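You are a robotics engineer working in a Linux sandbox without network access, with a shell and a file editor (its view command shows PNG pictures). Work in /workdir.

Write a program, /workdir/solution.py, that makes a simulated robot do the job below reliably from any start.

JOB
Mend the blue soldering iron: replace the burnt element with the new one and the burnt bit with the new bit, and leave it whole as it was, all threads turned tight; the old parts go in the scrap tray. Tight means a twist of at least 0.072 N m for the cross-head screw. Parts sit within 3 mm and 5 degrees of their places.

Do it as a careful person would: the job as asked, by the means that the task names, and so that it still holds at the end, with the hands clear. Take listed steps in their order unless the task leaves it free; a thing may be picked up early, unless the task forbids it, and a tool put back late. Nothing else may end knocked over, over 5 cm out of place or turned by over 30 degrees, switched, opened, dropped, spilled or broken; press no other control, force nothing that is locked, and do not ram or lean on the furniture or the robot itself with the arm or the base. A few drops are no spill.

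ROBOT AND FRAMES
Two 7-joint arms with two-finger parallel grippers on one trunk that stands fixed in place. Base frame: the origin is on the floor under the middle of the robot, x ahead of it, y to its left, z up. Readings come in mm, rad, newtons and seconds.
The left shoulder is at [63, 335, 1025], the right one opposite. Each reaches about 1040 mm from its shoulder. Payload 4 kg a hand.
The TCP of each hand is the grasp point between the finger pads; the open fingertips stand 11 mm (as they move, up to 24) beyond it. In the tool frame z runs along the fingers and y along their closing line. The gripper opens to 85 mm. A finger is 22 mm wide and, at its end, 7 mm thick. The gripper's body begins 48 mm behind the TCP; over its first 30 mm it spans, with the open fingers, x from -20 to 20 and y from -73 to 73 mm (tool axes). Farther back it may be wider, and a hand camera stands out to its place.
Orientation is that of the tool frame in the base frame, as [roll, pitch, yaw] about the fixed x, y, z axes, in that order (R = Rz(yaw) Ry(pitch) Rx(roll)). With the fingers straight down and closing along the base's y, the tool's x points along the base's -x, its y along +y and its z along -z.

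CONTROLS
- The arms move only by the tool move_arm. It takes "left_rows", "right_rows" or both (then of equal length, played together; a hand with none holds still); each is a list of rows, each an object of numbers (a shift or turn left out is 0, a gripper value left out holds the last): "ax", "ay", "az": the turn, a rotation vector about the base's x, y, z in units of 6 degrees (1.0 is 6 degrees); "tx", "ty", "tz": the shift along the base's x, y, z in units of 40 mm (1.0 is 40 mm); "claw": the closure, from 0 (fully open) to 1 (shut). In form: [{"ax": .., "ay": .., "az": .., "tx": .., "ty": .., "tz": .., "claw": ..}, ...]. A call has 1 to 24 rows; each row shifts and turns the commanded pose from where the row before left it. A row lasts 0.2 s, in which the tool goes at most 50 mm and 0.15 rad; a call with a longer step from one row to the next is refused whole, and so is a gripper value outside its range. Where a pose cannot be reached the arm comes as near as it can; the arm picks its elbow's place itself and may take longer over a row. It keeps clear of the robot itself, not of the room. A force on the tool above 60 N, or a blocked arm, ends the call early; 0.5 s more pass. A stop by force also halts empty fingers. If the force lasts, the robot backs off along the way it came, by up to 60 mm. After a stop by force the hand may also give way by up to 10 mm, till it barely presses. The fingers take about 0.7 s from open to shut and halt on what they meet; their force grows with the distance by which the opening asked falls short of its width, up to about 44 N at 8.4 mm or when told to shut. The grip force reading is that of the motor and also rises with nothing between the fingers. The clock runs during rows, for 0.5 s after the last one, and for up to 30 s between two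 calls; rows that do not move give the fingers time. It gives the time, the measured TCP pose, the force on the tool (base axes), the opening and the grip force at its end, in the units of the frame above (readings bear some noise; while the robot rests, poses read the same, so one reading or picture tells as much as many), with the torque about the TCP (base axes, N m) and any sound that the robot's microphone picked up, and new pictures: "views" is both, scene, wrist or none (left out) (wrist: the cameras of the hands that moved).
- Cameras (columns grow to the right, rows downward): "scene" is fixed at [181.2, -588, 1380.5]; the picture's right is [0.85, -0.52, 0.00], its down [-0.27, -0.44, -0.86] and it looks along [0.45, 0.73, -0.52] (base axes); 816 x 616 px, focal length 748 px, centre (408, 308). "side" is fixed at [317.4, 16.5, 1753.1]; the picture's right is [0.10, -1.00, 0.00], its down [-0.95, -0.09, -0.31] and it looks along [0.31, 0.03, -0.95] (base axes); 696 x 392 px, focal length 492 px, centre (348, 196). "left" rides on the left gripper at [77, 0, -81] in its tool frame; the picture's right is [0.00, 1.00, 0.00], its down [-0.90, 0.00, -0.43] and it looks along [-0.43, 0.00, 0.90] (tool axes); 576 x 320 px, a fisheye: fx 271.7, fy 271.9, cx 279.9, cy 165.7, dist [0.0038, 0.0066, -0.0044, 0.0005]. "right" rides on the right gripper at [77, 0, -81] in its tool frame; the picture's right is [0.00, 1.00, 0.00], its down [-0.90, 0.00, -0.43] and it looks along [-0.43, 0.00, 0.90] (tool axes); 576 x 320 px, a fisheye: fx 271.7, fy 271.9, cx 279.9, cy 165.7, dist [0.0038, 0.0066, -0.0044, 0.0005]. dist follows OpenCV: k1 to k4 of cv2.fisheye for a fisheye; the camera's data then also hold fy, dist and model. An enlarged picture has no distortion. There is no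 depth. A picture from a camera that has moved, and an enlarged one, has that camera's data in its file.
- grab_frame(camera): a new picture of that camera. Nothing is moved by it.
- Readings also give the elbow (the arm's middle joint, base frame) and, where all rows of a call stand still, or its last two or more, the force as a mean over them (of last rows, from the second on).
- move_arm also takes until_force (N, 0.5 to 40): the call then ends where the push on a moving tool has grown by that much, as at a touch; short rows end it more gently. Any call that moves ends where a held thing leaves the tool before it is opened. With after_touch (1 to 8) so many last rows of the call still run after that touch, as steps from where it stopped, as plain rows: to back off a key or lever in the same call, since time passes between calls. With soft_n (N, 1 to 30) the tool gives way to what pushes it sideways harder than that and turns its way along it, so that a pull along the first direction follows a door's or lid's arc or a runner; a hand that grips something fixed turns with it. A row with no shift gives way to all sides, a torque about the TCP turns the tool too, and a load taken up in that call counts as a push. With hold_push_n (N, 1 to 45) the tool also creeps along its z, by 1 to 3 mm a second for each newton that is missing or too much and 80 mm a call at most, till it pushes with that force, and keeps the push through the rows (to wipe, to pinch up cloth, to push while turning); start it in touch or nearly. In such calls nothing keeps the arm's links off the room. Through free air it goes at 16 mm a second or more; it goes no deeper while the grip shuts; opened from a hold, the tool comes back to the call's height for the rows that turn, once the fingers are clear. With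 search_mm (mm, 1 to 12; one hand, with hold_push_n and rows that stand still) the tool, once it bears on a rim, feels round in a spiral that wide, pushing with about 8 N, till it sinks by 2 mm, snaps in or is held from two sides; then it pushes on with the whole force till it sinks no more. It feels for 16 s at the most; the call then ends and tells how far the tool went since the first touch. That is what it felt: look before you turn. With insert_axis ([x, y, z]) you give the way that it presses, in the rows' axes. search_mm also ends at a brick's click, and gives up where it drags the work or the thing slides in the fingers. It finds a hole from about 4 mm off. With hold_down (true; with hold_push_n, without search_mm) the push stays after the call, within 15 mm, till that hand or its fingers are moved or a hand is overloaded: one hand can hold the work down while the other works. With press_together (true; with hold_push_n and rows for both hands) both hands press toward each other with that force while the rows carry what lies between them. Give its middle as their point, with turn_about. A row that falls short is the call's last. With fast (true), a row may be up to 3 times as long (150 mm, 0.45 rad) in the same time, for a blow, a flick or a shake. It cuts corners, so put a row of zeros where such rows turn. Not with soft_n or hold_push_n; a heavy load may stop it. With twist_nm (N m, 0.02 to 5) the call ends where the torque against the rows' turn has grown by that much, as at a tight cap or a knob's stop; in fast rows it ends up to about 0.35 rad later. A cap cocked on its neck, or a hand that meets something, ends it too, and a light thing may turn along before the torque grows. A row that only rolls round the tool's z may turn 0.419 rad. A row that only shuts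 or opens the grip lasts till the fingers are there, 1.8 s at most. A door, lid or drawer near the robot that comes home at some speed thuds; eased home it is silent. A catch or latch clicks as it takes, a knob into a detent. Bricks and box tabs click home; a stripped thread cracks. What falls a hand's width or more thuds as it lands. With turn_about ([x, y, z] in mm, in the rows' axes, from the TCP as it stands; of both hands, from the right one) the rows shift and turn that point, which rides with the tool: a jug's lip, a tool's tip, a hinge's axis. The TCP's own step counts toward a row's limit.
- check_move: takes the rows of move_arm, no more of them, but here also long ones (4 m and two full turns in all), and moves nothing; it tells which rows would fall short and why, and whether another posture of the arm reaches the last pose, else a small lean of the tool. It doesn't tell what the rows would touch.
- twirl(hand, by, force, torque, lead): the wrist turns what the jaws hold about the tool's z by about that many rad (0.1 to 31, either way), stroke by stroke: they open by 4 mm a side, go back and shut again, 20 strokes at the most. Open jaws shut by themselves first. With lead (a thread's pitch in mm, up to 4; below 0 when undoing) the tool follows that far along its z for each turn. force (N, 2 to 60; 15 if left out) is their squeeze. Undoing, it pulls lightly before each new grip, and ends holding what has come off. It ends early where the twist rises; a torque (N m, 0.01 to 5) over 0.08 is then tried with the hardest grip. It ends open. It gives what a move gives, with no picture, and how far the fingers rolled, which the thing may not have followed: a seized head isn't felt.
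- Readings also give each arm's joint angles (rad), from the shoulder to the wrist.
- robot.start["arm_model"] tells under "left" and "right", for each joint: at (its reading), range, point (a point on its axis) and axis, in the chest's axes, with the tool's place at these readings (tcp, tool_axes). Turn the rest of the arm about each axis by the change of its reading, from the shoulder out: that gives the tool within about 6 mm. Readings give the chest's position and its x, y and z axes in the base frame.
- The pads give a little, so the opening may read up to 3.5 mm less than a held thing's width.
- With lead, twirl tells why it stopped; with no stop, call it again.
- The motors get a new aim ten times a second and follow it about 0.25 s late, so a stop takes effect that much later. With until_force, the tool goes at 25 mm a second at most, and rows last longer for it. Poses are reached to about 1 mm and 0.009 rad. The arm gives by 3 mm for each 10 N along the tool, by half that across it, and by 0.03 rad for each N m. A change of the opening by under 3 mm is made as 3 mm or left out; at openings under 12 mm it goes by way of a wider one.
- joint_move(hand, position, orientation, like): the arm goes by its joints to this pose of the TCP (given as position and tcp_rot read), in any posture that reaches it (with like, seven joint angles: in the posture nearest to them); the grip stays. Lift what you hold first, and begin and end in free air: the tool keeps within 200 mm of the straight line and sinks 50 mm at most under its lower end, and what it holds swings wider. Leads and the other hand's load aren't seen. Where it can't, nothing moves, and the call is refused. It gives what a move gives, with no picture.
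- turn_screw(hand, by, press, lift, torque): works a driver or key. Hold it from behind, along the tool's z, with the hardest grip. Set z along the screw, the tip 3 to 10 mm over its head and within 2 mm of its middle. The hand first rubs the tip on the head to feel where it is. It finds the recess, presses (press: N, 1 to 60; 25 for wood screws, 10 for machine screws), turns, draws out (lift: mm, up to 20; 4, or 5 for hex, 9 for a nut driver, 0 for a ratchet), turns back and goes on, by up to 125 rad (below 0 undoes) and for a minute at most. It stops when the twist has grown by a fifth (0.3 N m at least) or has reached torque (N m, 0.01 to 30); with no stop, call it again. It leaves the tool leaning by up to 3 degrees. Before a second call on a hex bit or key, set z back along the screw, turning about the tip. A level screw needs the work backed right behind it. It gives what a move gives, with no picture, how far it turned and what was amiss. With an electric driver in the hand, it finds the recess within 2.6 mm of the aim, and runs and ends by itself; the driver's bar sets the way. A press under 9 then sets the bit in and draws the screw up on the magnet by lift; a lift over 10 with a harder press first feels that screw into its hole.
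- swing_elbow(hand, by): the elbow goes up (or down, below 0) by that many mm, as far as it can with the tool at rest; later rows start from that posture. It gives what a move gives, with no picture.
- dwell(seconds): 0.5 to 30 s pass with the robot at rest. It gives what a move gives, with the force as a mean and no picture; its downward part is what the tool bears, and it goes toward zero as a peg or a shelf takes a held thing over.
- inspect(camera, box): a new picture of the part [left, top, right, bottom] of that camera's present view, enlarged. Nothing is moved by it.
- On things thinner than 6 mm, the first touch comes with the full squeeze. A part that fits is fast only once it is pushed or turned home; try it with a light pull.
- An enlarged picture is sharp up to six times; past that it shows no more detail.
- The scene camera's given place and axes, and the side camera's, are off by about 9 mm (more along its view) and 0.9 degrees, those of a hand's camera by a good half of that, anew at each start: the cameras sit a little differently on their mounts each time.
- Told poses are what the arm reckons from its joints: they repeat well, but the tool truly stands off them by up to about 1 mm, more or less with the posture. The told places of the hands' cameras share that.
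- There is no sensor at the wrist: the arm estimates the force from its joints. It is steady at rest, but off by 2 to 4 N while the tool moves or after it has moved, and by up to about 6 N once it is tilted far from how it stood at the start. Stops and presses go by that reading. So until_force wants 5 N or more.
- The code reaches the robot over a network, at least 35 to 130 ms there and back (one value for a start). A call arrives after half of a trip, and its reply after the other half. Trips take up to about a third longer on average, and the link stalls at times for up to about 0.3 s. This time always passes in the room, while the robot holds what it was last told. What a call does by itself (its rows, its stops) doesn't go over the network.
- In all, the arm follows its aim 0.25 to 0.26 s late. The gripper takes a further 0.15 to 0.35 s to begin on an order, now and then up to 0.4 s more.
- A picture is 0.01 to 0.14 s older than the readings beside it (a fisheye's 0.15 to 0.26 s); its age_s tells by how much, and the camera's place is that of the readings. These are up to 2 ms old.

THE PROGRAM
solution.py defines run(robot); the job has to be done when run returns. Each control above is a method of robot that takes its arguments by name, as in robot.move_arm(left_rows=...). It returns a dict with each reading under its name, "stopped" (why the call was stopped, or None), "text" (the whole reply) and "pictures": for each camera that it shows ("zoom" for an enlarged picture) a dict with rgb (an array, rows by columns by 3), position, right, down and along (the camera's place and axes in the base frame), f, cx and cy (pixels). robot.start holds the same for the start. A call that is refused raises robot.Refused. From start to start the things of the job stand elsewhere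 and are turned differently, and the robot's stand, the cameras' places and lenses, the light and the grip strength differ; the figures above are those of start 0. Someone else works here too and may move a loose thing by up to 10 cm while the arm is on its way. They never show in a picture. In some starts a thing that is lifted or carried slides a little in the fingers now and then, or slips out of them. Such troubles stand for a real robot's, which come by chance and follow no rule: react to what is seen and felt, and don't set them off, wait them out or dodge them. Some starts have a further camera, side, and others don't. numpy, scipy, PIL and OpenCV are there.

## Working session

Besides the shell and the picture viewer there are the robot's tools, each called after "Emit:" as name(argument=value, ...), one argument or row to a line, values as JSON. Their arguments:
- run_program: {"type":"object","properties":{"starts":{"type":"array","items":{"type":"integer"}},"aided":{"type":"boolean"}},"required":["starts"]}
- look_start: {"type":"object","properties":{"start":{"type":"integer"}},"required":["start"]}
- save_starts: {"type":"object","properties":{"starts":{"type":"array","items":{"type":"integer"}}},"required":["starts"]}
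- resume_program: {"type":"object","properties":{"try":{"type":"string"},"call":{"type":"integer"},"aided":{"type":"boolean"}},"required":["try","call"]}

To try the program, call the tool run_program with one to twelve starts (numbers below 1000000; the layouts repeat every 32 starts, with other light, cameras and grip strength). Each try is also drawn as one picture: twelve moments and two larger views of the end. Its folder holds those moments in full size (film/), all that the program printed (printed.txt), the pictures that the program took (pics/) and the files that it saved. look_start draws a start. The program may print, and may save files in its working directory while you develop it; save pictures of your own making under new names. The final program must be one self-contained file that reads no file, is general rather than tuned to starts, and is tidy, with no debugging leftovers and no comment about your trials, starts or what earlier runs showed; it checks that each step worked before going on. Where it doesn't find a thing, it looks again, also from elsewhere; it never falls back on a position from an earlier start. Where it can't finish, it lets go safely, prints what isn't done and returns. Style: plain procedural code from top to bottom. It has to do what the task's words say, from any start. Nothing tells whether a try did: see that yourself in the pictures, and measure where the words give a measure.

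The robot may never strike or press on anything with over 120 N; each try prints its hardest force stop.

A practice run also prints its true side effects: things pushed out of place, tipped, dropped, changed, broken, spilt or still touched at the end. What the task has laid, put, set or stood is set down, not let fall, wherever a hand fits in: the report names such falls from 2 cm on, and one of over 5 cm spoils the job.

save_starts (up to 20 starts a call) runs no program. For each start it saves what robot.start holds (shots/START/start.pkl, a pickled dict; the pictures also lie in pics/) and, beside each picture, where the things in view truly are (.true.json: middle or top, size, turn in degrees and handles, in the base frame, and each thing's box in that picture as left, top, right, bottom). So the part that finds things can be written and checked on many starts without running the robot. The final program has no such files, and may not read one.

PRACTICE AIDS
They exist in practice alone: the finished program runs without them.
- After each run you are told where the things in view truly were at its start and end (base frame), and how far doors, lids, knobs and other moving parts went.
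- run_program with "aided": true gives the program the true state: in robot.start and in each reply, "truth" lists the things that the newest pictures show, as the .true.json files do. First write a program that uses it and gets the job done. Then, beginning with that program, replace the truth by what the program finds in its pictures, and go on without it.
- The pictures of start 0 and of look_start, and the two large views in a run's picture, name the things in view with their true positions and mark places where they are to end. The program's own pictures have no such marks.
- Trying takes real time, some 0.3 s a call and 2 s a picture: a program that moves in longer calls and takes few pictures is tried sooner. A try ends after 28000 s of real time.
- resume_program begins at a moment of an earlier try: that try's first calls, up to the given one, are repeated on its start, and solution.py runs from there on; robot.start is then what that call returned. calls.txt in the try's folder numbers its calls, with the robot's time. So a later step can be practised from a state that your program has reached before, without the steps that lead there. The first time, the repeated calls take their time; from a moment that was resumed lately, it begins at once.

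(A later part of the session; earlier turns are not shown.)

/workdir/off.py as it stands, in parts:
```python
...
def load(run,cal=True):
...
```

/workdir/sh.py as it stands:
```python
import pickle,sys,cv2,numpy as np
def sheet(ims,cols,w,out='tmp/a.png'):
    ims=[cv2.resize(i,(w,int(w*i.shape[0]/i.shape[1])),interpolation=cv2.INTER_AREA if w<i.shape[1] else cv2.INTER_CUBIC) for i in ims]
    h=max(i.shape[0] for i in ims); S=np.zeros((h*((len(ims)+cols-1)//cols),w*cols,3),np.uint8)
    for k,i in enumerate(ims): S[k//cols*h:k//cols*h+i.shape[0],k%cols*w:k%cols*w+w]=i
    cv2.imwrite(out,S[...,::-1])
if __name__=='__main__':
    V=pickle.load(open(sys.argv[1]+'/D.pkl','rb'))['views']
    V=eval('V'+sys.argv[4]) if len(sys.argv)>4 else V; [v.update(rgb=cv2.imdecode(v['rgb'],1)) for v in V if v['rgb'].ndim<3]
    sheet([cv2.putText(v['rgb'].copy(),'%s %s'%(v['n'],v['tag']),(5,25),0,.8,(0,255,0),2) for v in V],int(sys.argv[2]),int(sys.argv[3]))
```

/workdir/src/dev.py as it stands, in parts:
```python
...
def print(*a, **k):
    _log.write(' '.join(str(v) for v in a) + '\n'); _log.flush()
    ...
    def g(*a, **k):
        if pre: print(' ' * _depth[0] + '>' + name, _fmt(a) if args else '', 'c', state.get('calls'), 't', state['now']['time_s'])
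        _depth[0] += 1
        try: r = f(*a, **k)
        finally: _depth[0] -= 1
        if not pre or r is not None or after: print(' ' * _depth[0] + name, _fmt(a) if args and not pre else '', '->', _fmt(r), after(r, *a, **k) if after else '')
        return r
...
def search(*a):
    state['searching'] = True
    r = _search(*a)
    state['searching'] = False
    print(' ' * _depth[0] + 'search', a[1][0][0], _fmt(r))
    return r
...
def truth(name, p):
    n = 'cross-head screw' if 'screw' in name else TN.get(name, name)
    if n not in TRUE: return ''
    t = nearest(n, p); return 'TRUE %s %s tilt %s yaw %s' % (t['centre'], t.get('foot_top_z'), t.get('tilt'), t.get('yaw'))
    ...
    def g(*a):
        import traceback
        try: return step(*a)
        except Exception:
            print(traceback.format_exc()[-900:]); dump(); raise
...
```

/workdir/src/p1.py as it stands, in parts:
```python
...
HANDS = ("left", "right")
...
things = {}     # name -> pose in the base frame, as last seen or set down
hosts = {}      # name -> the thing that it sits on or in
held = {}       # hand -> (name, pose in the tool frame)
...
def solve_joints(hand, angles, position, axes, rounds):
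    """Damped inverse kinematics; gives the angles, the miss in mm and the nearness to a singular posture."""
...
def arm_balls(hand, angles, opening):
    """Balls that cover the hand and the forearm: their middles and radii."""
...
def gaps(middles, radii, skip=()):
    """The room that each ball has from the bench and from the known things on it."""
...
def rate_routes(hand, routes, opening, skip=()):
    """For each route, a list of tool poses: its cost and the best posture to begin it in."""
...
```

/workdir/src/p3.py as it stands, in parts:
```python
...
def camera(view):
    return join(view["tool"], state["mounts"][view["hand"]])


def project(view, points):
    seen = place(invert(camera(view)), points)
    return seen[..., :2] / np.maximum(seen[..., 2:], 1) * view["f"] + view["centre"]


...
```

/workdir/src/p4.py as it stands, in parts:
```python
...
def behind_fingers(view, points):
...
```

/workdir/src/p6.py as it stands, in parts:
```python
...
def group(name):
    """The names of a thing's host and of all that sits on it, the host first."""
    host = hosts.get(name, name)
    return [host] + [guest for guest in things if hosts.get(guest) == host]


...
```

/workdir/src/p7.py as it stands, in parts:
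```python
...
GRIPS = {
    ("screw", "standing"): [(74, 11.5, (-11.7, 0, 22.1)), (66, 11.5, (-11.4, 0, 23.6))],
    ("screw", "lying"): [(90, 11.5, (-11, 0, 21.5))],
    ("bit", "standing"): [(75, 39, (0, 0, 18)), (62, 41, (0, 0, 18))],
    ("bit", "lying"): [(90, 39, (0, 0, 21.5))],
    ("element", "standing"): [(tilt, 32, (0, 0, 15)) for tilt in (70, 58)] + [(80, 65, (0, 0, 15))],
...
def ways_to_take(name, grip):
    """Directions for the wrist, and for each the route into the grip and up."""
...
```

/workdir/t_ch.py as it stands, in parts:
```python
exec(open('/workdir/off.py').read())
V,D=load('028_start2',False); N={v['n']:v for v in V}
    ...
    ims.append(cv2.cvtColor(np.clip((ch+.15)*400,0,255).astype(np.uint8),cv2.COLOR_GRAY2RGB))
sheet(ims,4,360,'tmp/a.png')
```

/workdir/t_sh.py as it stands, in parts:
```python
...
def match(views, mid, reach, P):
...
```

```bash
cd /workdir && sed -n 27,75p runs/029_start0/log.txt | cut -c1-220; echo; sed -n 380,402p runs/029_start6/log.txt | cut -c1-220
```

```text
=== step 2 undoing the screws call 55 t 148.0 real 212
>take (driver) c 55 t 148.0
 choose_grip  -> (1.21,right,(90,86,(0,0,13))) 
  fit#6 v [58] ['driver'] q 0.58 d [0.06 0.3  1.95] [-0.14  0.29  0.  ]
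  search driver (<[ 526.7 -226.1  756.5] z[-0.29  0.95 -0.04]>,0.57)
 confirm (right,driver,0) -> True 
 grip_and_lift  -> True w 27.2 F [ 2.  -2.   2.7]
take  -> right 
>pass_driver (right) c 63 t 161.0
   STOP 65 joint_move stopped (right hand): the held thing left the tool
>hunt (driver,[ 442.36 -181.66  821.53]) c 66 t 167.9
 search driver (<[ 521.4 -231.1  759. ] z[ 0.52  0.85 -0.08]>,0.66)
HUNTED driver <[ 521.4 -231.1  759. ] z[ 0.52  0.85 -0.08]> [([577.0, -143.0, 755.0], 0, 60.0)]
>take (driver) c 72 t 183.3
 choose_grip  -> (45.26,right,(90,86,(0,0,13))) 
 >lay_in_the_open (driver) c 72 t 183.3
   fit#7 v [75] ['driver'] q 0.71 d [ 0.01 -0.9   0.02] [-0.82 -1.38 -0.  ]
   search driver (<[ 522.2 -231.6  757.8] z[ 0.51  0.86 -0.05]>,0.72)
  confirm (right,driver) -> True 
  grip_and_lift  -> True w 31.2 F [ 0.4 -0.9 -1.3]
  >deliver  c 81 t 203.2
   fit#8 v [83] ['pivot', 'driver'] q 0.29 d [ 0.25 -0.02 -0.15] [ 0.03  0.05 -0.06]
   fit#9 v [83] ['pivot', 'driver'] q 0.38 d [ 0.47  0.62 -0.72] [-0.54 -2.19  0.88]
   STOP 85 move_arm stopped in row 9 (right hand): TOUCH
 choose_grip  -> (0.28,right,(90,86,(0,0,13))) 
  fit#10 v [93] ['driver'] q 0.30 d [1.04 1.86 0.52] [ 0.91  1.05 -0.33]
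  search driver (<[ 422.6 -144.5  756.3] z[ 0.53  0.85 -0.03]>,0.64)
 confirm (right,driver,0) -> True 
 grip_and_lift  -> True w 31.2 F [ 0.1 -0.3  0.3]
take  -> right 
>pass_driver (right) c 100 t 237.6
 fit#11 v [103] ['pivot', 'driver'] q 0.31 d [-0.03 -0.69  1.08] [-0.03 -0.1   0.05]
 fit#12 v [103] ['pivot', 'driver'] q 0.57 d [-1.14 -1.73  4.08] [-0.23 -2.19  2.75]
 fit#13 v [106] ['driver'] q 0.53 d [-2.23  0.46 -0.36] [-0.48 -0.19 -0.  ]
   STOP 107 move_arm stopped in row 8 (left hand): TOUCH
>pass_driver (right) c 112 t 261.5
 fit#14 v [117] ['pivot', 'driver'] q 0.68 d [0.13 0.   0.56] [ 0.01 -0.33 -0.23]
 fit#15 v [117] ['pivot', 'driver'] q 0.65 d [-1.93  0.4   4.56] [-0.01 -5.29  0.1 ]
 fit#16 v [120] ['driver'] q 0.41 d [-3.2   0.81  0.82] [-0.36 -0.08  0.  ]
   STOP 121 move_arm stopped in row 8 (left hand): TOUCH
>pass_driver (right) c 126 t 282.5
 fit#17 v [131] ['pivot', 'driver'] q 0.66 d [-0.14  0.03  0.37] [-0.   -0.61  0.03]
 fit#18 v [131] ['pivot', 'driver'] q 0.64 d [-1.62  0.37  3.31] [-0.05 -4.55  0.33]
 fit#19 v [134] ['driver'] q 0.36 d [-3.55  0.39  0.98] [-0.32 -0.07  0.  ]
   STOP 135 move_arm stopped in row 8 (left hand): TOUCH
>pass_driver (right) c 140 t 304.4
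 fit#20 v [145] ['pivot', 'driver'] q 0.66 d [-0.09  0.    0.27] [ 0.   -0.62 -0.01]
 fit#21 v [145] ['pivot', 'driver'] q 0.46 d [ 1.72  0.84 -2.07] [-0.02 -4.95  0.04]
 fit#22 v [148] ['driver'] q 0.37 d [-2.56  0.88  0.59] [-0.34 -0.24  0.  ]

=== step 8 putting in the third screw call 562 t 1125.5 real 1423
>take (third screw,(<[686.2 138.2 878.1] z[-0. -0.  1.]>)) c 562 t 1125.5
 choose_grip  -> (40.22,left,(74,11.50,(-11.70,0,22.10))) 
 route left 11 cost 25.2 [615.06  -1.56 797.19] [-0.39  1.4  -0.79  1.73  1.45 -0.51  0.03]
Traceback (most recent call last):
  File "solution.py", line 1638, in g
    try: return step(*a)
                ~~~~^^^^
  File "solution.py", line 1421, in carry
    hand = take(name, [join(things[host], seat) for seat in seats])
  File "solution.py", line 1555, in g
    try: r = f(*a, **k)
             ~^^^^^^^^^
  File "solution.py", line 1145, in take
    best = begin_route(hand, routes, OPENING[kind], [name])
  File "solution.py", line 1581, in begin_route
    try: return _begin(hand, routes, opening, skip, extra)
                ~~~~~~^^^^^^^^^^^^^^^^^^^^^^^^^^^^^^^^^^^^
  File "solution.py", line 357, in begin_route
    raise NoWay("the %s hand finds no way to get there" % hand)
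<run_path>.NoWay: the left hand finds no way to get there

Trouble in putting in the third screw: the left hand finds no way to get there
```

View /workdir/runs/029_start0/film.png

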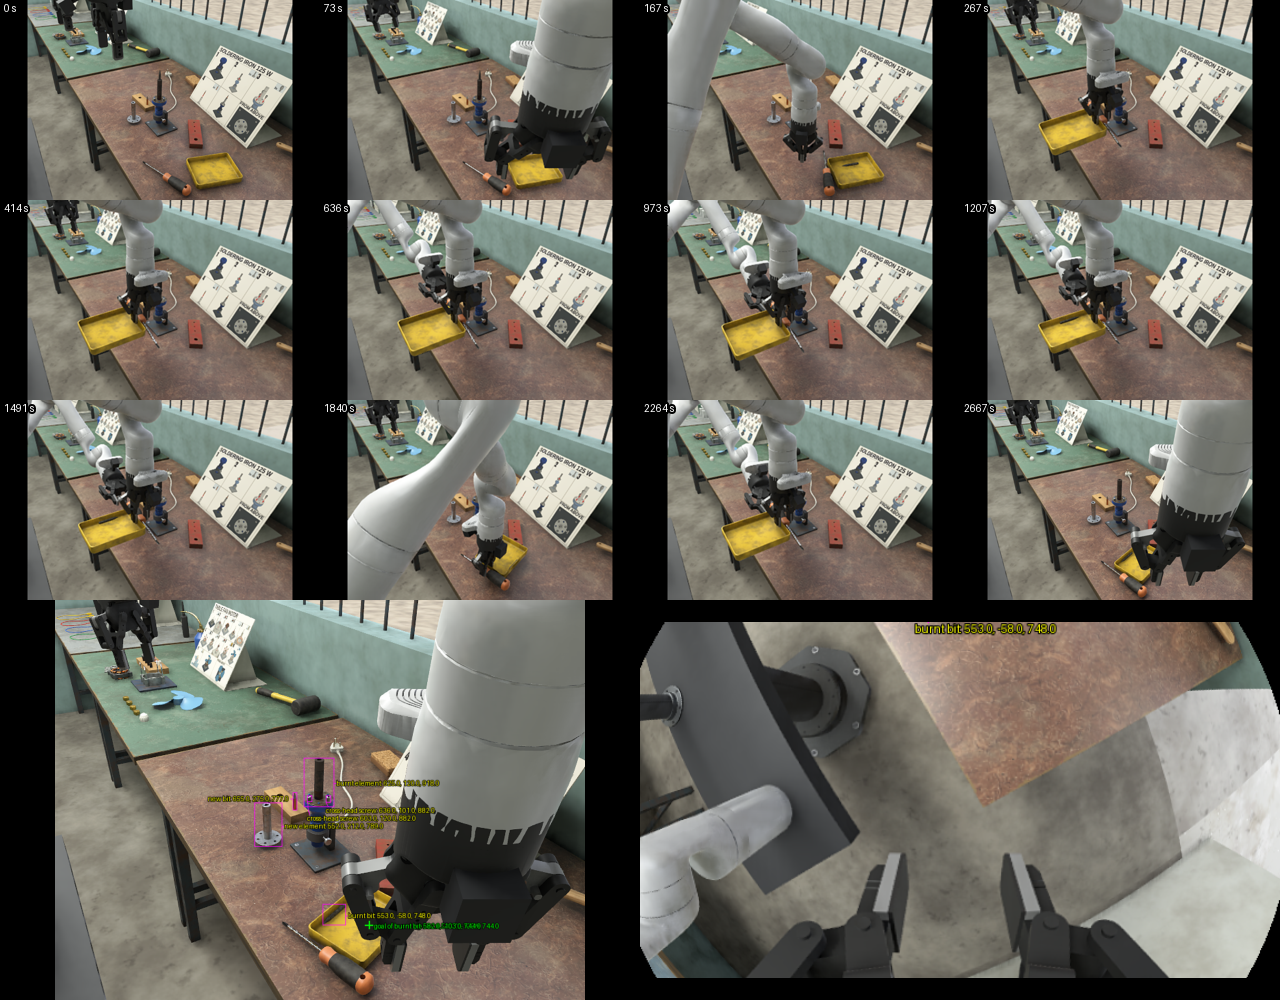

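```bash
cd /workdir && F='^  File\|^    [a-z]*.*(.*)$\|^Traceback\|^$\|~^\|~~~\|\^^^\|^    try\|^    raise'; sed -n 286,362p runs/029_start17/log.txt | grep -v "$F" | cut -c1-200; echo ...; sed -n 489,540p runs/029_start17/log.txt | grep -v "$F" | cut -c1-200
```

```text
=== step 3 taking out the first screw call 416 t 881.6 real 1106
>take (first screw,(<[ 681.6 -129.2  752.8] z[-0. -0.  1.]>)) c 416 t 881.6
 choose_grip  -> (3.30,left,(74,11.50,(-11.70,0,22.10))) 
  fit#147 v [422] ['iron', 'element'] q 0.82 d [0.19 0.47 1.22] [-0.   -0.    0.09]
  fit#148 v [422] ['screw'] q 0.68 d [ 0.02 -0.03  0.12] [0.   0.01 0.  ]
 confirm (left,first screw,0) -> True 
 grip_and_lift  -> True w 8.8 F [ 3.2 -0.6 -3.8]
FORCED DROP (3, 'lift') first screw [553.39 -29.3  898.06]
   TEXT move_arm ['heard: thud']
>take (first screw,(<[ 681.6 -129.2  752.8] z[-0. -0.  1.]>)) c 432 t 908.1
 choose_grip  -> (2.51,left,(74,11.50,(-11.70,0,22.10))) 
  fit#149 v [435] ['iron', 'element'] q 0.78 d [-0.01 -0.24  0.33] [-0.   -0.   -0.08]
  fit#150 v [435] ['screw'] q 0.12 d [0.   0.03 0.13] [-0.02  0.01  0.  ]
  fit#151 v [437] ['iron', 'element'] q 0.72 d [ 0.09 -0.14 -0.43] [-0.   -0.   -0.07]
  fit#152 v [437] ['screw'] q 0.16 d [-0.01 -0.03 -0.21] [ 0.02 -0.01  0.  ]
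  fit#153 v [439] ['iron', 'element'] q 0.75 d [ 0.33 -0.06 -0.42] [ 0.   -0.   -0.06]
  fit#154 v [439] ['screw'] q 0.13 d [-0.02  0.   -0.17] [ 0.   -0.01  0.  ]
  >hunt (first screw,[553.94 -30.38 874.53]) c 439 t 917.3
   search screw (<[ 549.  -160.9  745.2] z[ 0.1  -0.99  0.  ]>,0.64)
HUNTED first screw <[ 549.  -160.9  745.2] z[ 0.1  -0.99  0.  ]> [([586.0, -49.0, 887.0], 0, -92.0), ([586.0, -11.0, 887.0], 0, 72.0), ([550.0, -175.0, 749.0], 180, -35.0)]
 confirm (left,first screw,0) -> False 
 choose_grip  -> (347.49,left,(90,11.50,(-11,0,21.50))) 
 >lay_in_the_open (first screw) c 448 t 942.3
   fit#155 v [451] ['screw'] q 0.15 d [-0.15  0.06  0.3 ] [-0.07 -0.04 -0.  ]
   search screw (<[ 545.6 -162.2  745.2] z[ 0.41 -0.91  0.  ]>,0.65)
  confirm (right,first screw) -> True 
  grip_and_lift  -> True w 8.8 F [-0.1  0.1  0. ]
  >deliver  c 458 t 958.8
FORCED DROP (3, 'route') first screw [475.69 -68.41 852.66]
   TEXT move_arm ['heard: thud']
>hunt (first screw,[475.37 -68.19 853.06]) c 465 t 978.5
 search screw (<[481.8 -56.1 759.2] z[ 0.  0. -1.]>,0.63)
HUNTED first screw <[481.8 -56.1 759.2] z[ 0.  0. -1.]> [([586.0, -49.0, 887.0], 0, -92.0), ([586.0, -11.0, 887.0], 0, 72.0), ([482.0, -56.0, 749.0], 180, 138.0)]
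=== step 4 taking out the second screw call 473 t 994.2 real 1221
>take (second screw,(<[ 681.6 -159.2  752.8] z[-0. -0.  1.]>)) c 473 t 994.2
 choose_grip  -> (3.65,right,(74,11.50,(-11.70,0,22.10))) 
  fit#156 v [477] ['iron', 'element'] q 0.81 d [-1.33 -0.56  1.51] [ 0.   -0.    0.04]
  fit#157 v [477] ['screw'] q 0.52 d [0.05 0.03 0.  ] [-0.    0.03  0.  ]
 confirm (right,second screw,0) -> True 
   STOP 483 move_arm stopped in row 5 (right hand): TOUCH
st):
    if grip_and_lift(hand, name, tool, grip[2]):
<run_path>.Failed: the second screw does not come off
Trouble in taking out the second screw: the second screw does not come off
>take (driver) c 487 t 1021.5
 choose_grip  -> (0.73,right,(90,86,(0,0,13))) 
  fit#158 v [490] ['driver'] q 0.63 d [0.21 2.13 0.99] [0.22 0.95 0.  ]
  search driver (<[ 524.9 -360.4  755.8] z[-0.3   0.95 -0.07]>,0.57)
 confirm (right,driver,0) -> True 
 grip_and_lift  -> True w 27.2 F [-0.4 -1.  -2.7]
take  -> right 
>pass_driver (right) c 495 t 1034.0
FORCED DROP (4, 'route') driver [450.16  29.94 959.61]
   TEXT move_arm ['heard: thud']
>hunt (driver,[450.06  29.84 959.81]) c 500 t 1049.4
 search driver (<[436.4   1.1 756.6] z[ 0.07 -1.   -0.06]>,0.51)
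...
=== step 8 putting in the third screw call 696 t 1426.1 real 1827
>take (third screw,(<[586.9 -11.4 876.6] z[-0.  0.  1.]>)) c 696 t 1426.1
 choose_grip  -> (3.27,left,(74,11.50,(-11.70,0,22.10))) 
  fit#215 v [702] ['rack', 'screw'] q 0.87 d [ 0.32 -0.31 -1.34] [-0.    0.   -0.03]
  search rack (<[ 681.7 -188.7  739.4] z[ 0. -0.  1.]>,0.87)
  fit#216 v [702] ['screw'] q 0.62 d [-0.02 -0.01 -0.2 ] [-0.   -0.02 -0.  ]
 confirm (left,third screw,0) -> True 
 grip_and_lift  -> True w 8.8 F [ 3.4 -0.6 -3.2]
take  -> left 
>deliver  c 709 t 1448.0
  fit#217 v [717] ['iron', 'element'] q 0.73 d [-0.81  0.05  0.65] [-0.   -0.    0.05]
 confirm (left,iron,0) -> True 
FORCED DROP (8, 'route') third screw [610.01  62.92 895.99]
   TEXT move_arm ['heard: thud']
>hunt (third screw,[609.79  63.13 896.39]) c 720 t 1470.8
 search screw (<[599.5  54.7 745.2] z[-0.81 -0.59  0.  ]>,0.76)
HUNTED third screw <[599.5  54.7 745.2] z[-0.81 -0.59  0.  ]> [([682.0, -159.0, 761.0], 0, 125.0), ([590.0, 48.0, 744.0], 89, -54.0), ([531.0, -66.0, 749.0], 180, 148.0)]
>take (third screw,(<[586.  -11.3 877.3] z[-0.  0.  1.]>)) c 727 t 1486.5
 choose_grip  -> (118.39,left,(90,11.50,(-11,0,21.50))) 
 >lay_in_the_open (third screw) c 727 t 1486.5
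   fit#218 v [732] ['screw'] q 0.28 d [-0.18 -0.04  0.39] [ 0.08  0.   -0.  ]
   search screw (<[598.4  53.2 745.2] z[-0.87 -0.5   0.  ]>,0.65)
  confirm (right,third screw) -> True 
  grip_and_lift  -> True w 8.8 F [-0.5 -0.6 -1.6]
  >deliver  c 737 t 1505.8
   route right 0 cost 182.0 [517.08 -65.07 874.9 ] [ 1.    0.8   0.86  1.49 -0.63  1.15 -2.12]
py", line 1555, in g
<run_path>.NoWay: the right hand finds no way to get there
Trouble in putting in the third screw: the right hand finds no way to get there
>deliver  c 737 t 1505.8
```

```bash
cd /workdir && F='^  File\|^    [a-z]*.*(.*)$\|^Traceback\|^$\|~^\|~~~\|\^^^\|^    try\|^    raise'; sed -n 273,330p runs/029_start27/log.txt | grep -v "$F" | cut -c1-200; echo ...; sed -n 385,495p runs/029_start27/log.txt | grep -v "$F" | cut -c1-200
```

```text
=== step 3 taking out the first screw call 388 t 797.0 real 1027
>take (first screw,(<[729.3 163.4 752.5] z[-0.  0.  1.]>)) c 388 t 797.0
 choose_grip  -> (3.33,right,(74,11.50,(-11.70,0,22.10))) 
  fit#141 v [394] ['iron', 'element'] q 0.78 d [0.15 0.64 1.34] [-0.   -0.    0.38]
  fit#142 v [394] ['screw'] q 0.71 d [-0.   -0.04 -0.17] [ 0.04 -0.01 -0.  ]
 confirm (right,first screw,0) -> True 
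 grip_and_lift  -> True w 8.8 F [ 2.5 -0.1 -0.3]
take  -> right 
>deliver  c 399 t 818.4
  JOINT STEP FAILED right [ 0.62  0.54 -0.39  1.51 -2.12 -0.7   2.1 ] [ 0.65  0.53 -0.07  1.5  -1.5  -0.01  1.55]
  fit#143 v [406] ['rack'] q 0.88 d [0.15 0.62 0.63] [0.   0.   0.14]
  search rack (<[738.  135.2 740.3] z[-0.  0.  1.]>,0.54)
 confirm (right,rack,0) -> True 
FORCED DROP (3, 'route') first screw [712.31  94.79 775.66]
>hunt (first screw,[712.    95.74 775.72]) c 409 t 838.2
 search screw (<[720.   84.3 745.1] z[-0.1   0.99  0.  ]>,0.49)
 search screw (<[603.  108.6 751.1] z[-0.1   0.99  0.  ]>,0.52)
HUNTED first screw <[603.  108.6 751.1] z[-0.1   0.99  0.  ]> [([636.0, 151.0, 887.0], 0, -93.0), ([636.0, 189.0, 887.0], 0, 157.0), ([712.0, 95.0, 750.0], 0, -156.0)]
=== step 4 taking out the second screw call 426 t 875.7 real 1116
>take (second screw,(<[738.  134.6 753.1] z[-0.  0.  1.]>)) c 426 t 875.7
 choose_grip  -> (2.99,right,(74,11.50,(-11.70,0,22.10))) 
  fit#144 v [430] ['iron', 'element'] q 0.74 d [-0.98 -0.31  0.75] [ 0.   -0.    0.12]
  fit#145 v [430] ['screw'] q 0.67 d [ 0.03  0.01 -0.02] [ 0.02 -0.01  0.  ]
 confirm (right,second screw,0) -> True 
 grip_and_lift  -> True w 8.8 F [  5.5   4.1 -13.2]
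FORCED DROP (4, 'lift') second screw [635.47 151.01 877.5 ]
take  -> right 
>deliver  c 439 t 895.8
   STOP 440 joint_move stopped (right hand): the held thing left the tool
>hunt (second screw,[698.87 117.36 857.94]) c 441 t 899.0
 search screw (<[728.2  87.3 745.1] z[-0.67  0.74  0.  ]>,0.57)
HUNTED second screw <[728.2  87.3 745.1] z[-0.67  0.74  0.  ]> [([636.0, 150.0, 887.0], 0, -95.0), ([636.0, 189.0, 887.0], 0, 157.0), ([712.0, 95.0, 750.0], 0, -156.0)]
=== step 5 taking out the third screw call 451 t 921.3 real 1166
>take (third screw,(<[746.2 105.7 753.1] z[-0.  0.  1.]>)) c 451 t 921.3
 choose_grip  -> (3.69,left,(74,11.50,(-11.70,0,22.10))) 
  fit#146 v [456] ['iron', 'element'] q 0.78 d [ 0.84 -1.05  0.3 ] [-0.   -0.   -0.29]
  fit#147 v [456] ['screw'] q 0.67 d [ 0.19 -0.   -0.53] [-0.02  0.13  0.  ]
 confirm (left,third screw,0) -> True 
 grip_and_lift  -> True w 8.8 F [-2.4  2.1 -2. ]
FORCED DROP (5, 'lift') third screw [636.04 188.61 898.86]
>take (third screw,(<[746.2 105.7 753.1] z[-0.  0.  1.]>)) c 466 t 948.7
 choose_grip  -> (3.01,left,(74,11.50,(-11.70,0,22.10))) 
  fit#148 v [469] ['iron', 'element'] q 0.79 d [-0.17  0.77  0.01] [-0.   -0.    0.04]
  fit#149 v [469] ['screw'] q 0.28 d [ 0.01 -0.02  0.3 ] [ 0.02  0.02 -0.  ]
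 confirm (left,third screw,0) -> True 
 grip_and_lift  -> True w 8.8 F [-3.5  3.  -2.4]
take  -> left 
>deliver  c 475 t 959.7
  fit#150 v [479] ['rack'] q 0.90 d [-0.23 -0.01 -0.81] [-0.    0.    0.07]
  search rack (<[746.1 105.9 739.8] z[ 0. -0.  1.]>,0.90)
 confirm (left,rack,0) -> True 
 fit#151 v [480] ['pivot', 'screw'] q 0.62 d [ 0.4  -0.07  0.53] [0.01 0.55 0.02]
 fit#152 v [480] ['pivot', 'screw'] q 0.29 d [-3.35  0.16 -2.73] [-0.01 -0.53  0.  ]
 lower_into  -> True foot-goal [-0.23  0.88  0.86] F [-4.7  2.8  3.1] TRUE [746.0, 106.0, 762.0] [752.0, 771.0] tilt 0 yaw 173.0
 fit#153 v [490] ['rack', 'screw'] q 0.85 d [-0.33 -0.16 -0.04] [-0.    0.    0.01]
 search rack (<[745.9 106.2 739.8] z[ 0. -0.  1.]>,0.86)
 fit#154 v [490] ['screw'] q 0.46 d [-0.03  0.01 -0.08] [-0.01 -0.02  0.  ]
confirm (left,third screw,0) -> True 
...
=== step 8 putting in the third screw call 571 t 1126.9 real 1430
>take (third screw,(<[636.8 189.6 875.5] z[-0.  0.  1.]>)) c 571 t 1126.9
 choose_grip  -> (4.62,left,(66,11.50,(-11.40,0,23.60))) 
  fit#173 v [575] ['rack', 'screw'] q 0.86 d [0.42 0.33 0.33] [-0.   0.  -0.1]
  search rack (<[746.3 105.9 740.1] z[ 0. -0.  1.]>,0.85)
  fit#174 v [575] ['screw'] q 0.52 d [-0.01  0.01 -0.03] [ 0.   -0.01 -0.  ]
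 confirm (left,third screw,0) -> True 
 grip_and_lift  -> True w 8.8 F [-3.   2.  -2.8]
take  -> left 
>deliver  c 582 t 1144.7
  fit#175 v [586] ['iron', 'element'] q 0.78 d [-1.68 -2.97  0.87] [ 0.   -0.    0.03]
 confirm (left,iron,0) -> True 
FORCED DROP (8, 'route') third screw [651.25 259.94 908.18]
   TEXT move_arm ['heard: thud']
>hunt (third screw,[651.37 260.1  908.34]) c 589 t 1155.2
 search screw (<[647.4 252.5 745.1] z[-0.1  -0.99  0.  ]>,0.72)
HUNTED third screw <[647.4 252.5 745.1] z[-0.1  -0.99  0.  ]> [([667.0, -246.0, 748.0], 89, 85.0), ([646.0, 243.0, 744.0], 89, 178.0), ([712.0, 95.0, 750.0], 0, -156.0)]
>take (third screw,(<[635.1 186.7 876.4] z[-0. -0.  1.]>)) c 596 t 1171.8
 choose_grip  -> (471.94,left,(90,11.50,(-11,0,21.50))) 
 >lay_in_the_open (third screw) c 596 t 1171.8
   fit#176 v [600] ['screw'] q 0.29 d [-0.16 -0.73  0.68] [-0.1   0.01 -0.  ]
   search screw (<[647.9 253.1 745.1] z[-0.1  -0.99  0.  ]>,0.76)
  confirm (left,third screw) -> True 
  grip_and_lift  -> True w 8.8 F [-2.2  1.9 -3. ]
  >deliver  c 606 t 1188.5
   fit#177 v [612] ['pivot', 'screw'] q 0.20 d [0.69 0.05 0.72] [-0.01  0.24 -0.01]
   fit#178 v [612] ['pivot', 'screw'] q 0.30 d [ 0.76 -0.48  1.55] [0.05 0.3  0.07]
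   STOP 614 move_arm stopped in row 11 (left hand): TOUCH
 choose_grip  -> (5.44,left,(90,11.50,(-11,0,21.50))) 
 route left 0 cost 3.0 [486.5  -71.26 829.56] [ 0.8   0.85  0.09  1.26 -0.08  1.03  0.35]
  fit#179 v [623] ['screw'] q 0.23 d [0.34 0.21 0.61] [ 0.14  0.06 -0.  ]
  search screw (<[476.4 -50.2 745.1] z[ 0.41 -0.91  0.  ]>,0.54)
 confirm (left,third screw,0) -> True 
   STOP 625 move_arm stopped in row 6 (left hand): TOUCH
 grip_and_lift  -> False w 17.6 F [-1.   0.1  0.5]
 choose_grip  -> (47.21,left,(90,11.50,(-11,0,21.50))) 
 >lay_in_the_open (third screw) c 627 t 1225.9
   fit#180 v [632] ['screw'] q 0.26 d [ 0.05 -0.35  0.75] [ 0.18  0.13 -0.  ]
   search screw (<[475.3 -50.8 745.1] z[ 0.5  -0.87  0.  ]>,0.76)
  confirm (left,third screw) -> True 
  grip_and_lift  -> False w 0.0 F [-3.8  4.5 12. ]
 choose_grip  -> (63.58,left,(90,11.50,(-11,0,21.50))) 
 >lay_in_the_open (third screw) c 640 t 1245.2
   fit#181 v [643] ['screw'] q 0.14 d [0.01 1.   0.02] [-0.19  0.    0.  ]
   search screw (<[477.3 -51.8 745.1] z[ 0.59 -0.81  0.  ]>,0.74)
  confirm (left,third screw) -> True 
  grip_and_lift  -> False w 0.0 F [-1.6  2.   9.7]
 choose_grip  -> (70.66,left,(90,11.50,(-11,0,21.50))) 
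 >lay_in_the_open (third screw) c 651 t 1261.2
  route left 44 cost 11.9 [422.41 -44.62 788.5 ] [ 1.53  1.05  0.37  2.26 -0.87 -0.89 -0.35]
   fit#182 v [657] ['screw'] q 0.15 d [-0.5   1.07  0.22] [-0.3  -0.13 -0.  ]
   search screw (<[482.7 -54.5 745.1] z[ 0.74 -0.67  0.  ]>,0.42)
   fit#183 v [659] ['screw'] q 0.13 d [-0.37  1.01  0.09] [-0.25 -0.09  0.  ]
   search screw (<[482.7 -54.5 745.1] z[ 0.74 -0.67  0.  ]>,0.42)
   fit#184 v [661] ['screw'] q 0.14 d [-0.37  1.06  0.13] [-0.28 -0.11  0.  ]
   search screw (<[482.7 -54.5 745.1] z[ 0.74 -0.67  0.  ]>,0.43)
   >hunt (third screw,[475.89 -52.99 745.06]) c 661 t 1278.6
HUNTED third screw <[525.8  -4.  745.1] z[-0.31 -0.95  0.  ]> [([667.0, -246.0, 748.0], 89, 85.0), ([491.0, -62.0, 744.0], 89, -135.0), ([712.0, 95.0, 750.0], 0, -156.0)]
  confirm (left,third screw) -> False 
 choose_grip  -> (43.40,left,(90,11.50,(-11,0,21.50))) 
 >lay_in_the_open (third screw) c 670 t 1307.0
   fit#185 v [674] ['screw'] q 0.37 d [ 1.76 -4.01 -0.05] [ 0.76  0.35 -0.  ]
   search screw (<[483.4 -53.9 745.1] z[ 0.74 -0.67  0.  ]>,0.46)
  confirm (right,third screw) -> True 
 choose_grip  -> (79.14,right,(90,11.50,(-11,0,21.50))) 
 >lay_in_the_open (third screw) c 674 t 1314.9
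   fit#186 v [679] ['screw'] q 0.18 d [-0.28 -0.17  0.6 ] [-0.09 -0.02  0.  ]
   search screw (<[483.8 -54.9 745.1] z[ 0.74 -0.67  0.  ]>,0.56)
  confirm (right,third screw) -> True 
   STOP 681 move_arm stopped in row 6 (right hand): TOUCH
  grip_and_lift  -> False w 31.2 F [ 0.3 -0.1 -0.7]
 choose_grip  -> (79.32,right,(90,11.50,(-11,0,21.50))) 
 >lay_in_the_open (third screw) c 683 t 1331.0
   fit#187 v [686] ['screw'] q 0.03 d [ 0.12  1.8  -0.25] [-0.19  0.03 -0.01]
   search screw (<[483.4 -55.8 745.1] z[ 0.81 -0.59  0.  ]>,0.50)
  confirm (right,third screw) -> True 
   STOP 688 move_arm stopped in row 6 (right hand): TOUCH
  grip_and_lift  -> False w 31.2 F [ 0.  -0.9 -0.8]
<run_path>.Failed: the third screw could not be taken
Trouble in putting in the third screw: the third screw could not be taken
>take (third screw,(<[635.1 186.7 876.4] z[-0. -0.  1.]>)) c 691 t 1344.8
 choose_grip  -> (78.87,left,(90,11.50,(-11,0,21.50))) 
 >lay_in_the_open (third screw) c 691 t 1344.8
   fit#188 v [694] ['screw'] q 0.18 d [ 1.03  2.58 -0.24] [-0.39  0.15 -0.  ]
   search screw (<[525.3  -6.7 745.1] z[-0.41 -0.91  0.  ]>,0.51)
  confirm (right,third screw) -> True 
 choose_grip  -> (52.77,right,(90,11.50,(-11,0,21.50))) 
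 >lay_in_the_open (third screw) c 694 t 1350.9
   fit#189 v [701] ['screw'] q 0.23 d [0.74 1.64 0.03] [-0.32  0.14  0.  ]
   search screw (<[511.5 -41.8 745.1] z[-0.41 -0.91  0.  ]>,0.33)
   fit#190 v [703] ['screw'] q 0.30 d [0.54 1.73 0.91] [-0.51  0.24 -0.  ]
   search screw (<[512.8 -35.1 745.1] z[0.41 0.91 0.  ]>,0.33)
   fit#191 v [705] ['screw'] q 0.22 d [ 0.62  1.85 -0.07] [-0.46  0.14  0.  ]
   search screw (<[512.8 -35.1 745.1] z[0.41 0.91 0.  ]>,0.35)
   >hunt (third screw,[525.35  -6.66 745.06]) c 705 t 1370.2
HUNTED third screw <[660.  134.4 751.1] z[ 0.67 -0.74  0.  ]> [([667.0, -246.0, 748.0], 89, 85.0), ([490.0, -61.0, 744.0], 89, -137.0), ([712.0, 95.0, 750.0], 0, -156.0)]
  confirm (right,third screw) -> False 
```

```bash
cd /workdir && cat > vc.py <<'EOF'
exec(open('/workdir/off.py').read())
def crop(v,c,R=24,S=300):
    v=dict(v); u=project(v,np.array(c,float)); z=S/2/(v['f']*R/np.linalg.norm(c-camera(v)[0]))
    v['rgb']=cv2.warpAffine(v['rgb'],np.array([[z,0,S/2-u[0]*z],[0,z,S/2-u[1]*z]]),(S,S),flags=cv2.INTER_CUBIC); v['f']*=z; v['centre']=(v['centre']-u)*z+S/2
    return v
def loose(v,name='cross-head screw'):
    return [t for t in v['true'].get(name,[]) if t['centre'][2]<757 and t['size'][2]<25]
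if __name__=='__main__':
    ims=[]
    for run,lo,hi in (('029_start17',439,740),('029_start27',409,700)):
        V,D=load(run,False); seen=set()
        for v in V:
            if not lo<=v['n']<=hi: continue
            for t in loose(v):
                u=project(v,np.array(t['centre'])); h,w=v['rgb'].shape[:2]
                d=np.linalg.norm(camera(v)[0]-t['centre'])
                if 20<u[0]<w-20 and 20<u[1]<h-20 and d<330 and not behind_fingers(v,np.array([t['centre']]))[0]:
                    el=np.degrees(np.arccos((camera(v)[0]-t['centre'])[2]/d))
                    ims.append(cv2.putText(crop(v,t['centre'])['rgb'],'%s t%d a%d d%d'%(v['n'],t['tilt'],el,d),(3,20),0,.7,(0,255,0),2))
    print(len(ims)); sheet(ims[:48],8,200,'tmp/a.png')
EOF
python vc.py
```

```text
38
```

View /workdir/tmp/a.png

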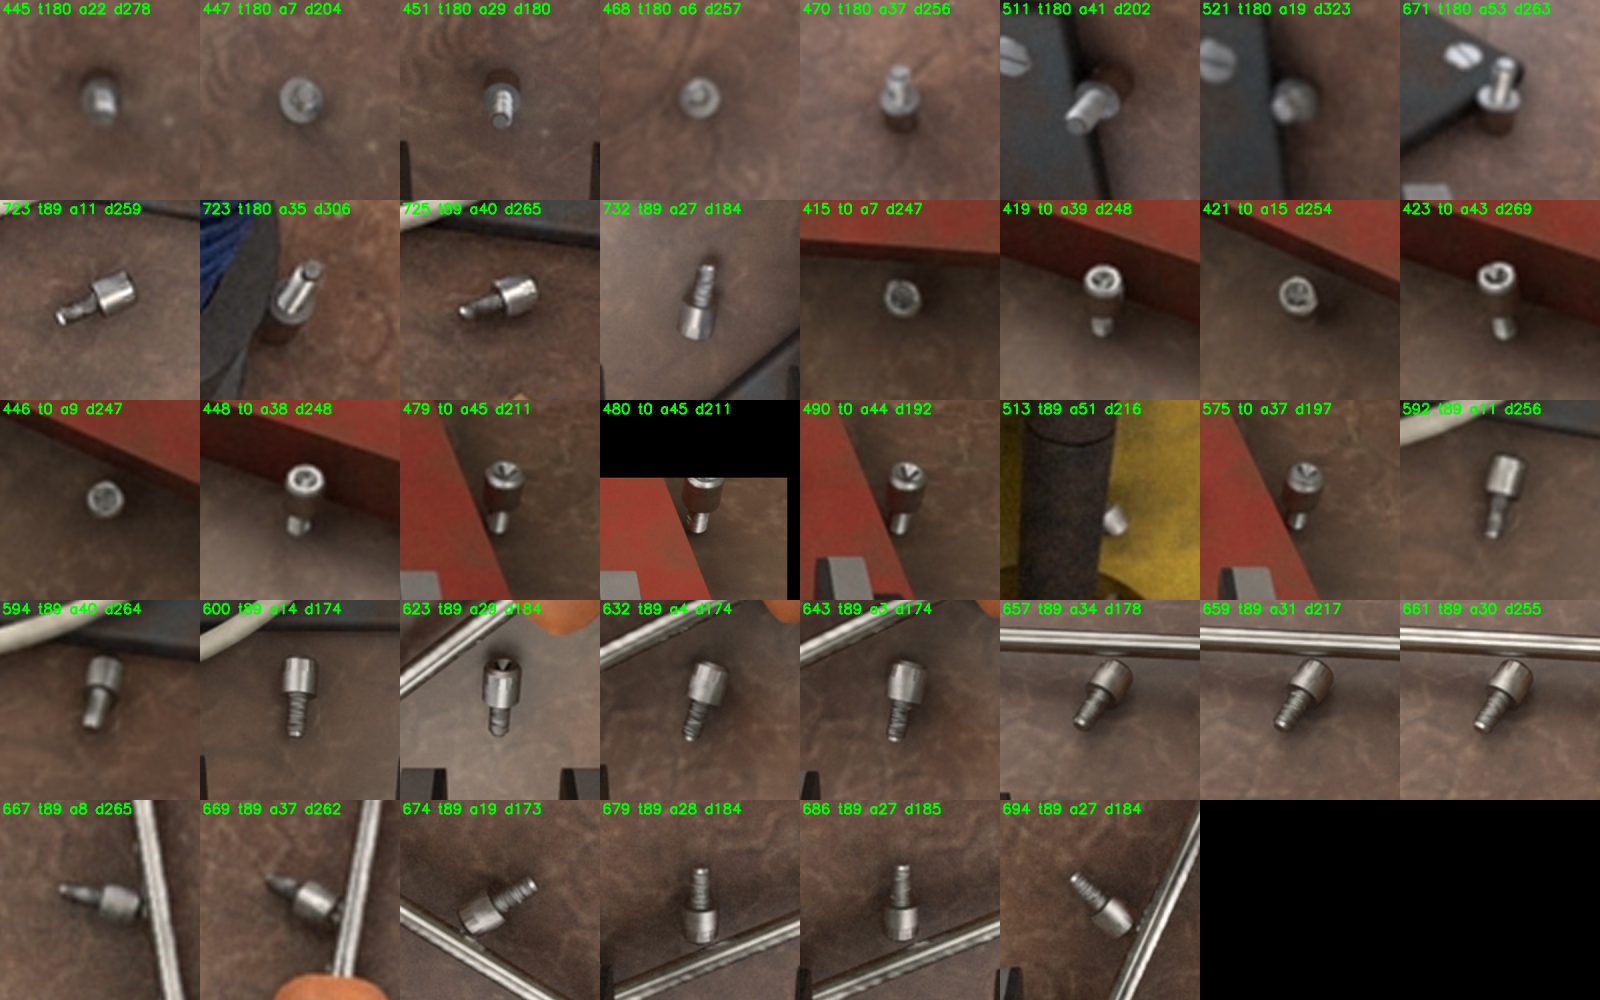

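```bash
cd /workdir && for s in 6 17 27; do echo "#### $s"; awk '/=== step 2 /{p=1} /=== step 3 /{p=0} p' runs/029_start$s/log.txt | grep "watch\|stroke\|>drive\|pass_driver\|STOP" | python -c "
import sys,re
for l in sys.stdin:
    l=l.strip()
    if l.startswith('watch'):
        m=re.match(r'watch\s+-> (\S+) tip \[\s*(\S+)',l); print('h%s x%s'%m.groups(),end=' ')
    elif l.startswith('stroke'):
        m=re.search(r'\] \[(\d+)\.0, \d+\.0\] tilt (\d+) yaw (\S+)\.0',l); print('(%s,%s)'%(m.group(1),m.group(3)) if m else '?',end=' | ')
    else: print('\n'+l[:60],end=' ')
"; echo; done; grep -n "choose_grip\|search rack" runs/029_start6/log.txt | cut -c1-150
```

```text
#### 6

>pass_driver (right) c 69 t 171.5 
>drive (first screw,1) c 80 t 195.1 h-0.00 x-5.64 h-0.00 x-5.32 h-0.00 x-5.32 h-0.10 x-5.51 (873,100) | h0.50 x-4.94 (873,11) | h1.00 x-4.15 (874,-80) | h1.70 x-3.55 (875,-170) | h2.20 x-2.95 (875,99) | h2.90 x-3.59 (876,10) | h3.50 x-3.2 (876,-80) | h4.30 x-2.38 (877,-171) | h4.70 x-2.79 (877,101) | h5.10 x-3.43 
>drive (second screw,1) c 179 t 386.0 h0.40 x-3.45 h0.30 x-3.53 h0.40 x-3.54 h0.40 x-3.69 (873,-179) | h1.10 x-3.77 (874,91) | h1.60 x-3.18 (874,0) | h2.30 x-3.2 (875,-90) | h2.90 x-2.22 (875,-180) | h3.50 x-2.68 (876,90) | h4.10 x-2.71 (877,0) | h4.70 x-2.24 (877,-91) | h5.30 x-2.92 (877,-174) | h5.50 x-2.9 
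>drive (third screw,1) c 275 t 569.7 h0.20 x-3.81 h0.20 x-2.65 h0.30 x-2.65 h0.31 x-3.22 (873,158) | h0.70 x-3.04 (874,68) | h1.30 x-1.83 (874,-23) | h2.00 x-1.66 (875,-113) | h2.50 x-0.81 (875,156) | h3.10 x-0.42 (876,65) | h3.80 x-0.85 (877,-25) | h4.40 x-0.71 (877,-115) | h4.90 x-0.47 (877,158) | h5.20 x-0.36 
>pass_driver (left) c 372 t 761.9 
STOP 405 move_arm stopped in row 11 (right hand): TOUCH 
#### 17

>pass_driver (right) c 68 t 176.0 
>drive (first screw,1) c 79 t 202.5 h-0.01 x1.52 h-0.20 x2.01 h-0.00 x2.01 h-0.00 x1.68 (873,120) | h0.40 x1.06 (874,30) | h1.09 x1.48 (874,-60) | h1.50 x0.69 (875,-150) | h2.70 x0.26 (875,30) | h2.80 x-0.59 (876,-60) | h3.40 x-1.11 (876,-151) | h3.79 x-1.57 (877,119) | h4.50 x-2.25 (877,30) | h4.59 x-2.19 (877,-59) | h4.70 x-2.36 
>drive (second screw,1) c 183 t 414.0 h0.40 x-2.53 h0.20 x-2.42 h0.20 x-2.42 h0.60 x-2.26 (873,-180) | h0.90 x-2.83 (874,90) | h1.80 x-3.9 (874,-1) | h2.00 x-3.02 (875,-91) | h2.90 x-3.14 (875,179) | h3.60 x-3.3 (876,89) | h4.10 x-2.6 (877,-2) | h4.80 x-2.59 (877,-92) | h5.09 x-2.96 
>drive (third screw,1) c 272 t 582.2 h-0.00 x-4.06 h-0.10 x-2.31 h-0.00 x-2.31 h-0.10 x-4.7 (873,159) | h0.40 x-3.4 (874,67) | h1.10 x-3.77 (874,-23) | h1.60 x-4.21 (875,-114) | h2.10 x-3. (875,155) | h2.80 x-3.53 (876,65) | h3.40 x-2.97 (877,-26) | h4.10 x-3.25 (877,-116) | h4.70 x-2.96 (877,159) | h4.80 x-2.53 (877,72) | h5.20 x-3.03 
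>pass_driver (left) c 383 t 797.9 
STOP 413 move_arm stopped in row 9 (right hand): TOUCH 
#### 27

>pass_driver (right) c 63 t 154.2 
>drive (first screw,1) c 74 t 179.1 h0.20 x8.98 h0.10 x9.24 h0.20 x9.24 h0.10 x9.09 (873,120) | h0.59 x8.14 (874,30) | h1.10 x7. (874,-60) | h1.70 x5.33 (875,-150) | h2.80 x2.59 (875,120) | h3.10 x1.58 (876,29) | h3.50 x-0.25 (877,-61) | h4.30 x-0.59 (877,-152) | h5.10 x-0.03 (877,122) | h5.10 x-0.47 
>drive (second screw,1) c 174 t 368.1 h0.60 x0.22 h0.40 x0.15 h0.50 x0.15 h0.50 x0. (873,178) | h0.90 x0.33 (874,88) | h1.40 x0.14 (874,-2) | h2.50 x0.48 (875,-93) | h3.20 x0.62 (875,177) | h3.70 x0.18 (876,87) | h4.20 x0.26 (877,-3) | h4.80 x0.08 (877,-93) | h5.09 x-0.02 
>drive (third screw,1) c 253 t 525.4 h0.50 x-1.59 h0.20 x0.04 h0.30 x0.04 h0.30 x-1.59 (873,156) | h0.70 x-0.9 (874,65) | h1.40 x-1.25 (874,-25) | h2.20 x-1.03 (875,-116) | h2.70 x-0.6 (875,153) | h3.30 x-1.46 (876,63) | h3.90 x-2.39 (877,-27) | h4.50 x-2.64 (877,-117) | h5.00 x-3.51 (877,157) | h5.50 x-3.85 
>pass_driver (left) c 352 t 713.0 
STOP 385 move_arm stopped in row 10 (right hand): TOUCH 
5:search rack (<[638.9 -68.6 740.5] z[-0.  0.  1.]>,0.77)
11: choose_grip  -> (3.47,right,(75,39,(0,0,18))) 
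30: choose_grip  -> (1.51,right,(90,86,(0,0,13))) 
284: choose_grip  -> (3.40,right,(74,11.50,(-11.70,0,22.10))) 
292:  search rack (<[639.7 -67.8 738.9] z[-0. -0.  1.]>,0.94)
299: search rack (<[639.6 -68.  739. ] z[ 0. -0.  1.]>,0.92)
304: choose_grip  -> (3.57,right,(74,11.50,(-11.70,0,22.10))) 
313:  search rack (<[639.6 -68.  739.1] z[ 0. -0.  1.]>,0.89)
319: search rack (<[639.3 -67.6 739.1] z[ 0. -0.  1.]>,0.87)
324: choose_grip  -> (4.06,left,(66,11.50,(-11.40,0,23.60))) 
332:  search rack (<[639.9 -68.4 740.5] z[ 0. -0.  1.]>,0.86)
338: search rack (<[639.4 -68.1 740.4] z[-0. -0.  1.]>,0.77)
343: choose_grip  -> (1.87,right,(70,32,(0,0,15))) 
362: choose_grip  -> (1.85,left,(70,32,(0,0,15))) 
382: choose_grip  -> (40.22,left,(74,11.50,(-11.70,0,22.10))) 
404: choose_grip  -> (40.22,left,(74,11.50,(-11.70,0,22.10))) 
426: choose_grip  -> (40.22,left,(74,11.50,(-11.70,0,22.10))) 
```

```bash
cd /workdir && cat > offall.py <<'EOF'
exec(open('/workdir/off.py').read())
for p in ('p7','p8','p9'): exec(compile(open(f'/workdir/src/{p}.py').read(),p,'exec'))
def cp(run,k):
    V,D=load(run,False); s,a,b,c=pickle.load(open(f'/workdir/runs/{run}/cp{k}.pkl','rb')); things.update(a); hosts.clear(); hosts.update(b); held.clear(); held.update(c); return V,D
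EOF
python - <<'EOF'
exec(open('/workdir/offall.py').read())
V,D=cp('029_start6',8)
for n,f in things.items(): print(n,f[0],f[1][:,2],hosts.get(n))
for hand in HANDS:
  for grip in GRIPS['screw','standing']:
    tw,routes=ways_to_take('third screw',grip); c,p=rate_routes(hand,routes,17,['third screw']); b=c.argmin(); print(hand,grip,np.round(c).astype(int))
    ang=solve_joints(hand,p[b][None],routes[b][1][0][None],routes[b][1][1][None],20)[0]
    m,r=arm_balls(hand,ang,17); g=(gaps(m,r,['third screw'])-np.minimum(r,30)/3)[0]; print('   ',b,g.min(),g.argmin(),m[0,g.argmin()])
EOF
```

```text
iron [675.17 119.17 882.65] [-0. -0.  1.] None
tray [ 779.39 -274.78  739.  ] [0. 0. 1.] None
rack [639.38 -68.09 740.38] [-0. -0.  1.] None
spares [750.64 300.05 741.78] [ 0. -0.  1.] None
new bit [737.68 256.95 747.78] [ 0. -0.  1.] spares
old bit [ 817.1  -297.75  757.4 ] [-0.97 -0.24  0.  ] None
driver [ 531.25 -187.39  763.28] [ 0.11  0.99 -0.03] None
first screw [630.74  -8.64 752.88] [0. 0. 1.] rack
second screw [635.07 -38.32 752.79] [0. 0. 1.] rack
third screw [639.33 -68.14 753.16] [-0. -0.  1.] rack
old element [ 823.52 -249.89  785.12] [-0.95 -0.23 -0.23] None
new element [675.2  119.25 870.04] [-0.  0.  1.] iron
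left (74, 11.5, (-11.7, 0, 22.1)) [6841 6665 6367 5921 5083 3885 3294  510  765  455  126   25   44  130  142   98   87   94   89  176  267  296  278 2556 4177 5342 5665 6296 6433 7046 7257 7451 7657 7570 7305 7099]
    11 -1.7583412196016424 20 [642.36 -16.62 790.46]
left (66, 11.5, (-11.4, 0, 23.6)) [6821 6413 6076 5704 4952 3612 1669  504  703  447  130    2    2    2    2    2    2    2   27  140  140  140  140 2077 3455 4580 5675 6284 6507 6826 7236 7452 7692 7805 7476 7268]
    11 3.105749907554923 26 [624.45 -72.6  765.48]
right (74, 11.5, (-11.7, 0, 22.1)) [7080 7310 7589 7503 7271 7048 6434 5996 4985 4217 3337 2388   45  130  142   98   87   94   89  176  267  296  278  224   82   27    2    2    2   25 1961 3594 4539 5881 6410 6757]
    26 2.8519777740506242 13 [624.15 -64.96 765.23]
right (66, 11.5, (-11.4, 0, 23.6)) [6643 7061 7408 7585 7416 6452 6005 5483 5060 4366 2790  906    2    2    2    2    2    2   27  140  140  140  140  117    2    2    2    2    2    2 1350 2914 4468 4113 5647 6166]
    27 3.107919989131119 13 [623.83 -69.06 765.49]
```

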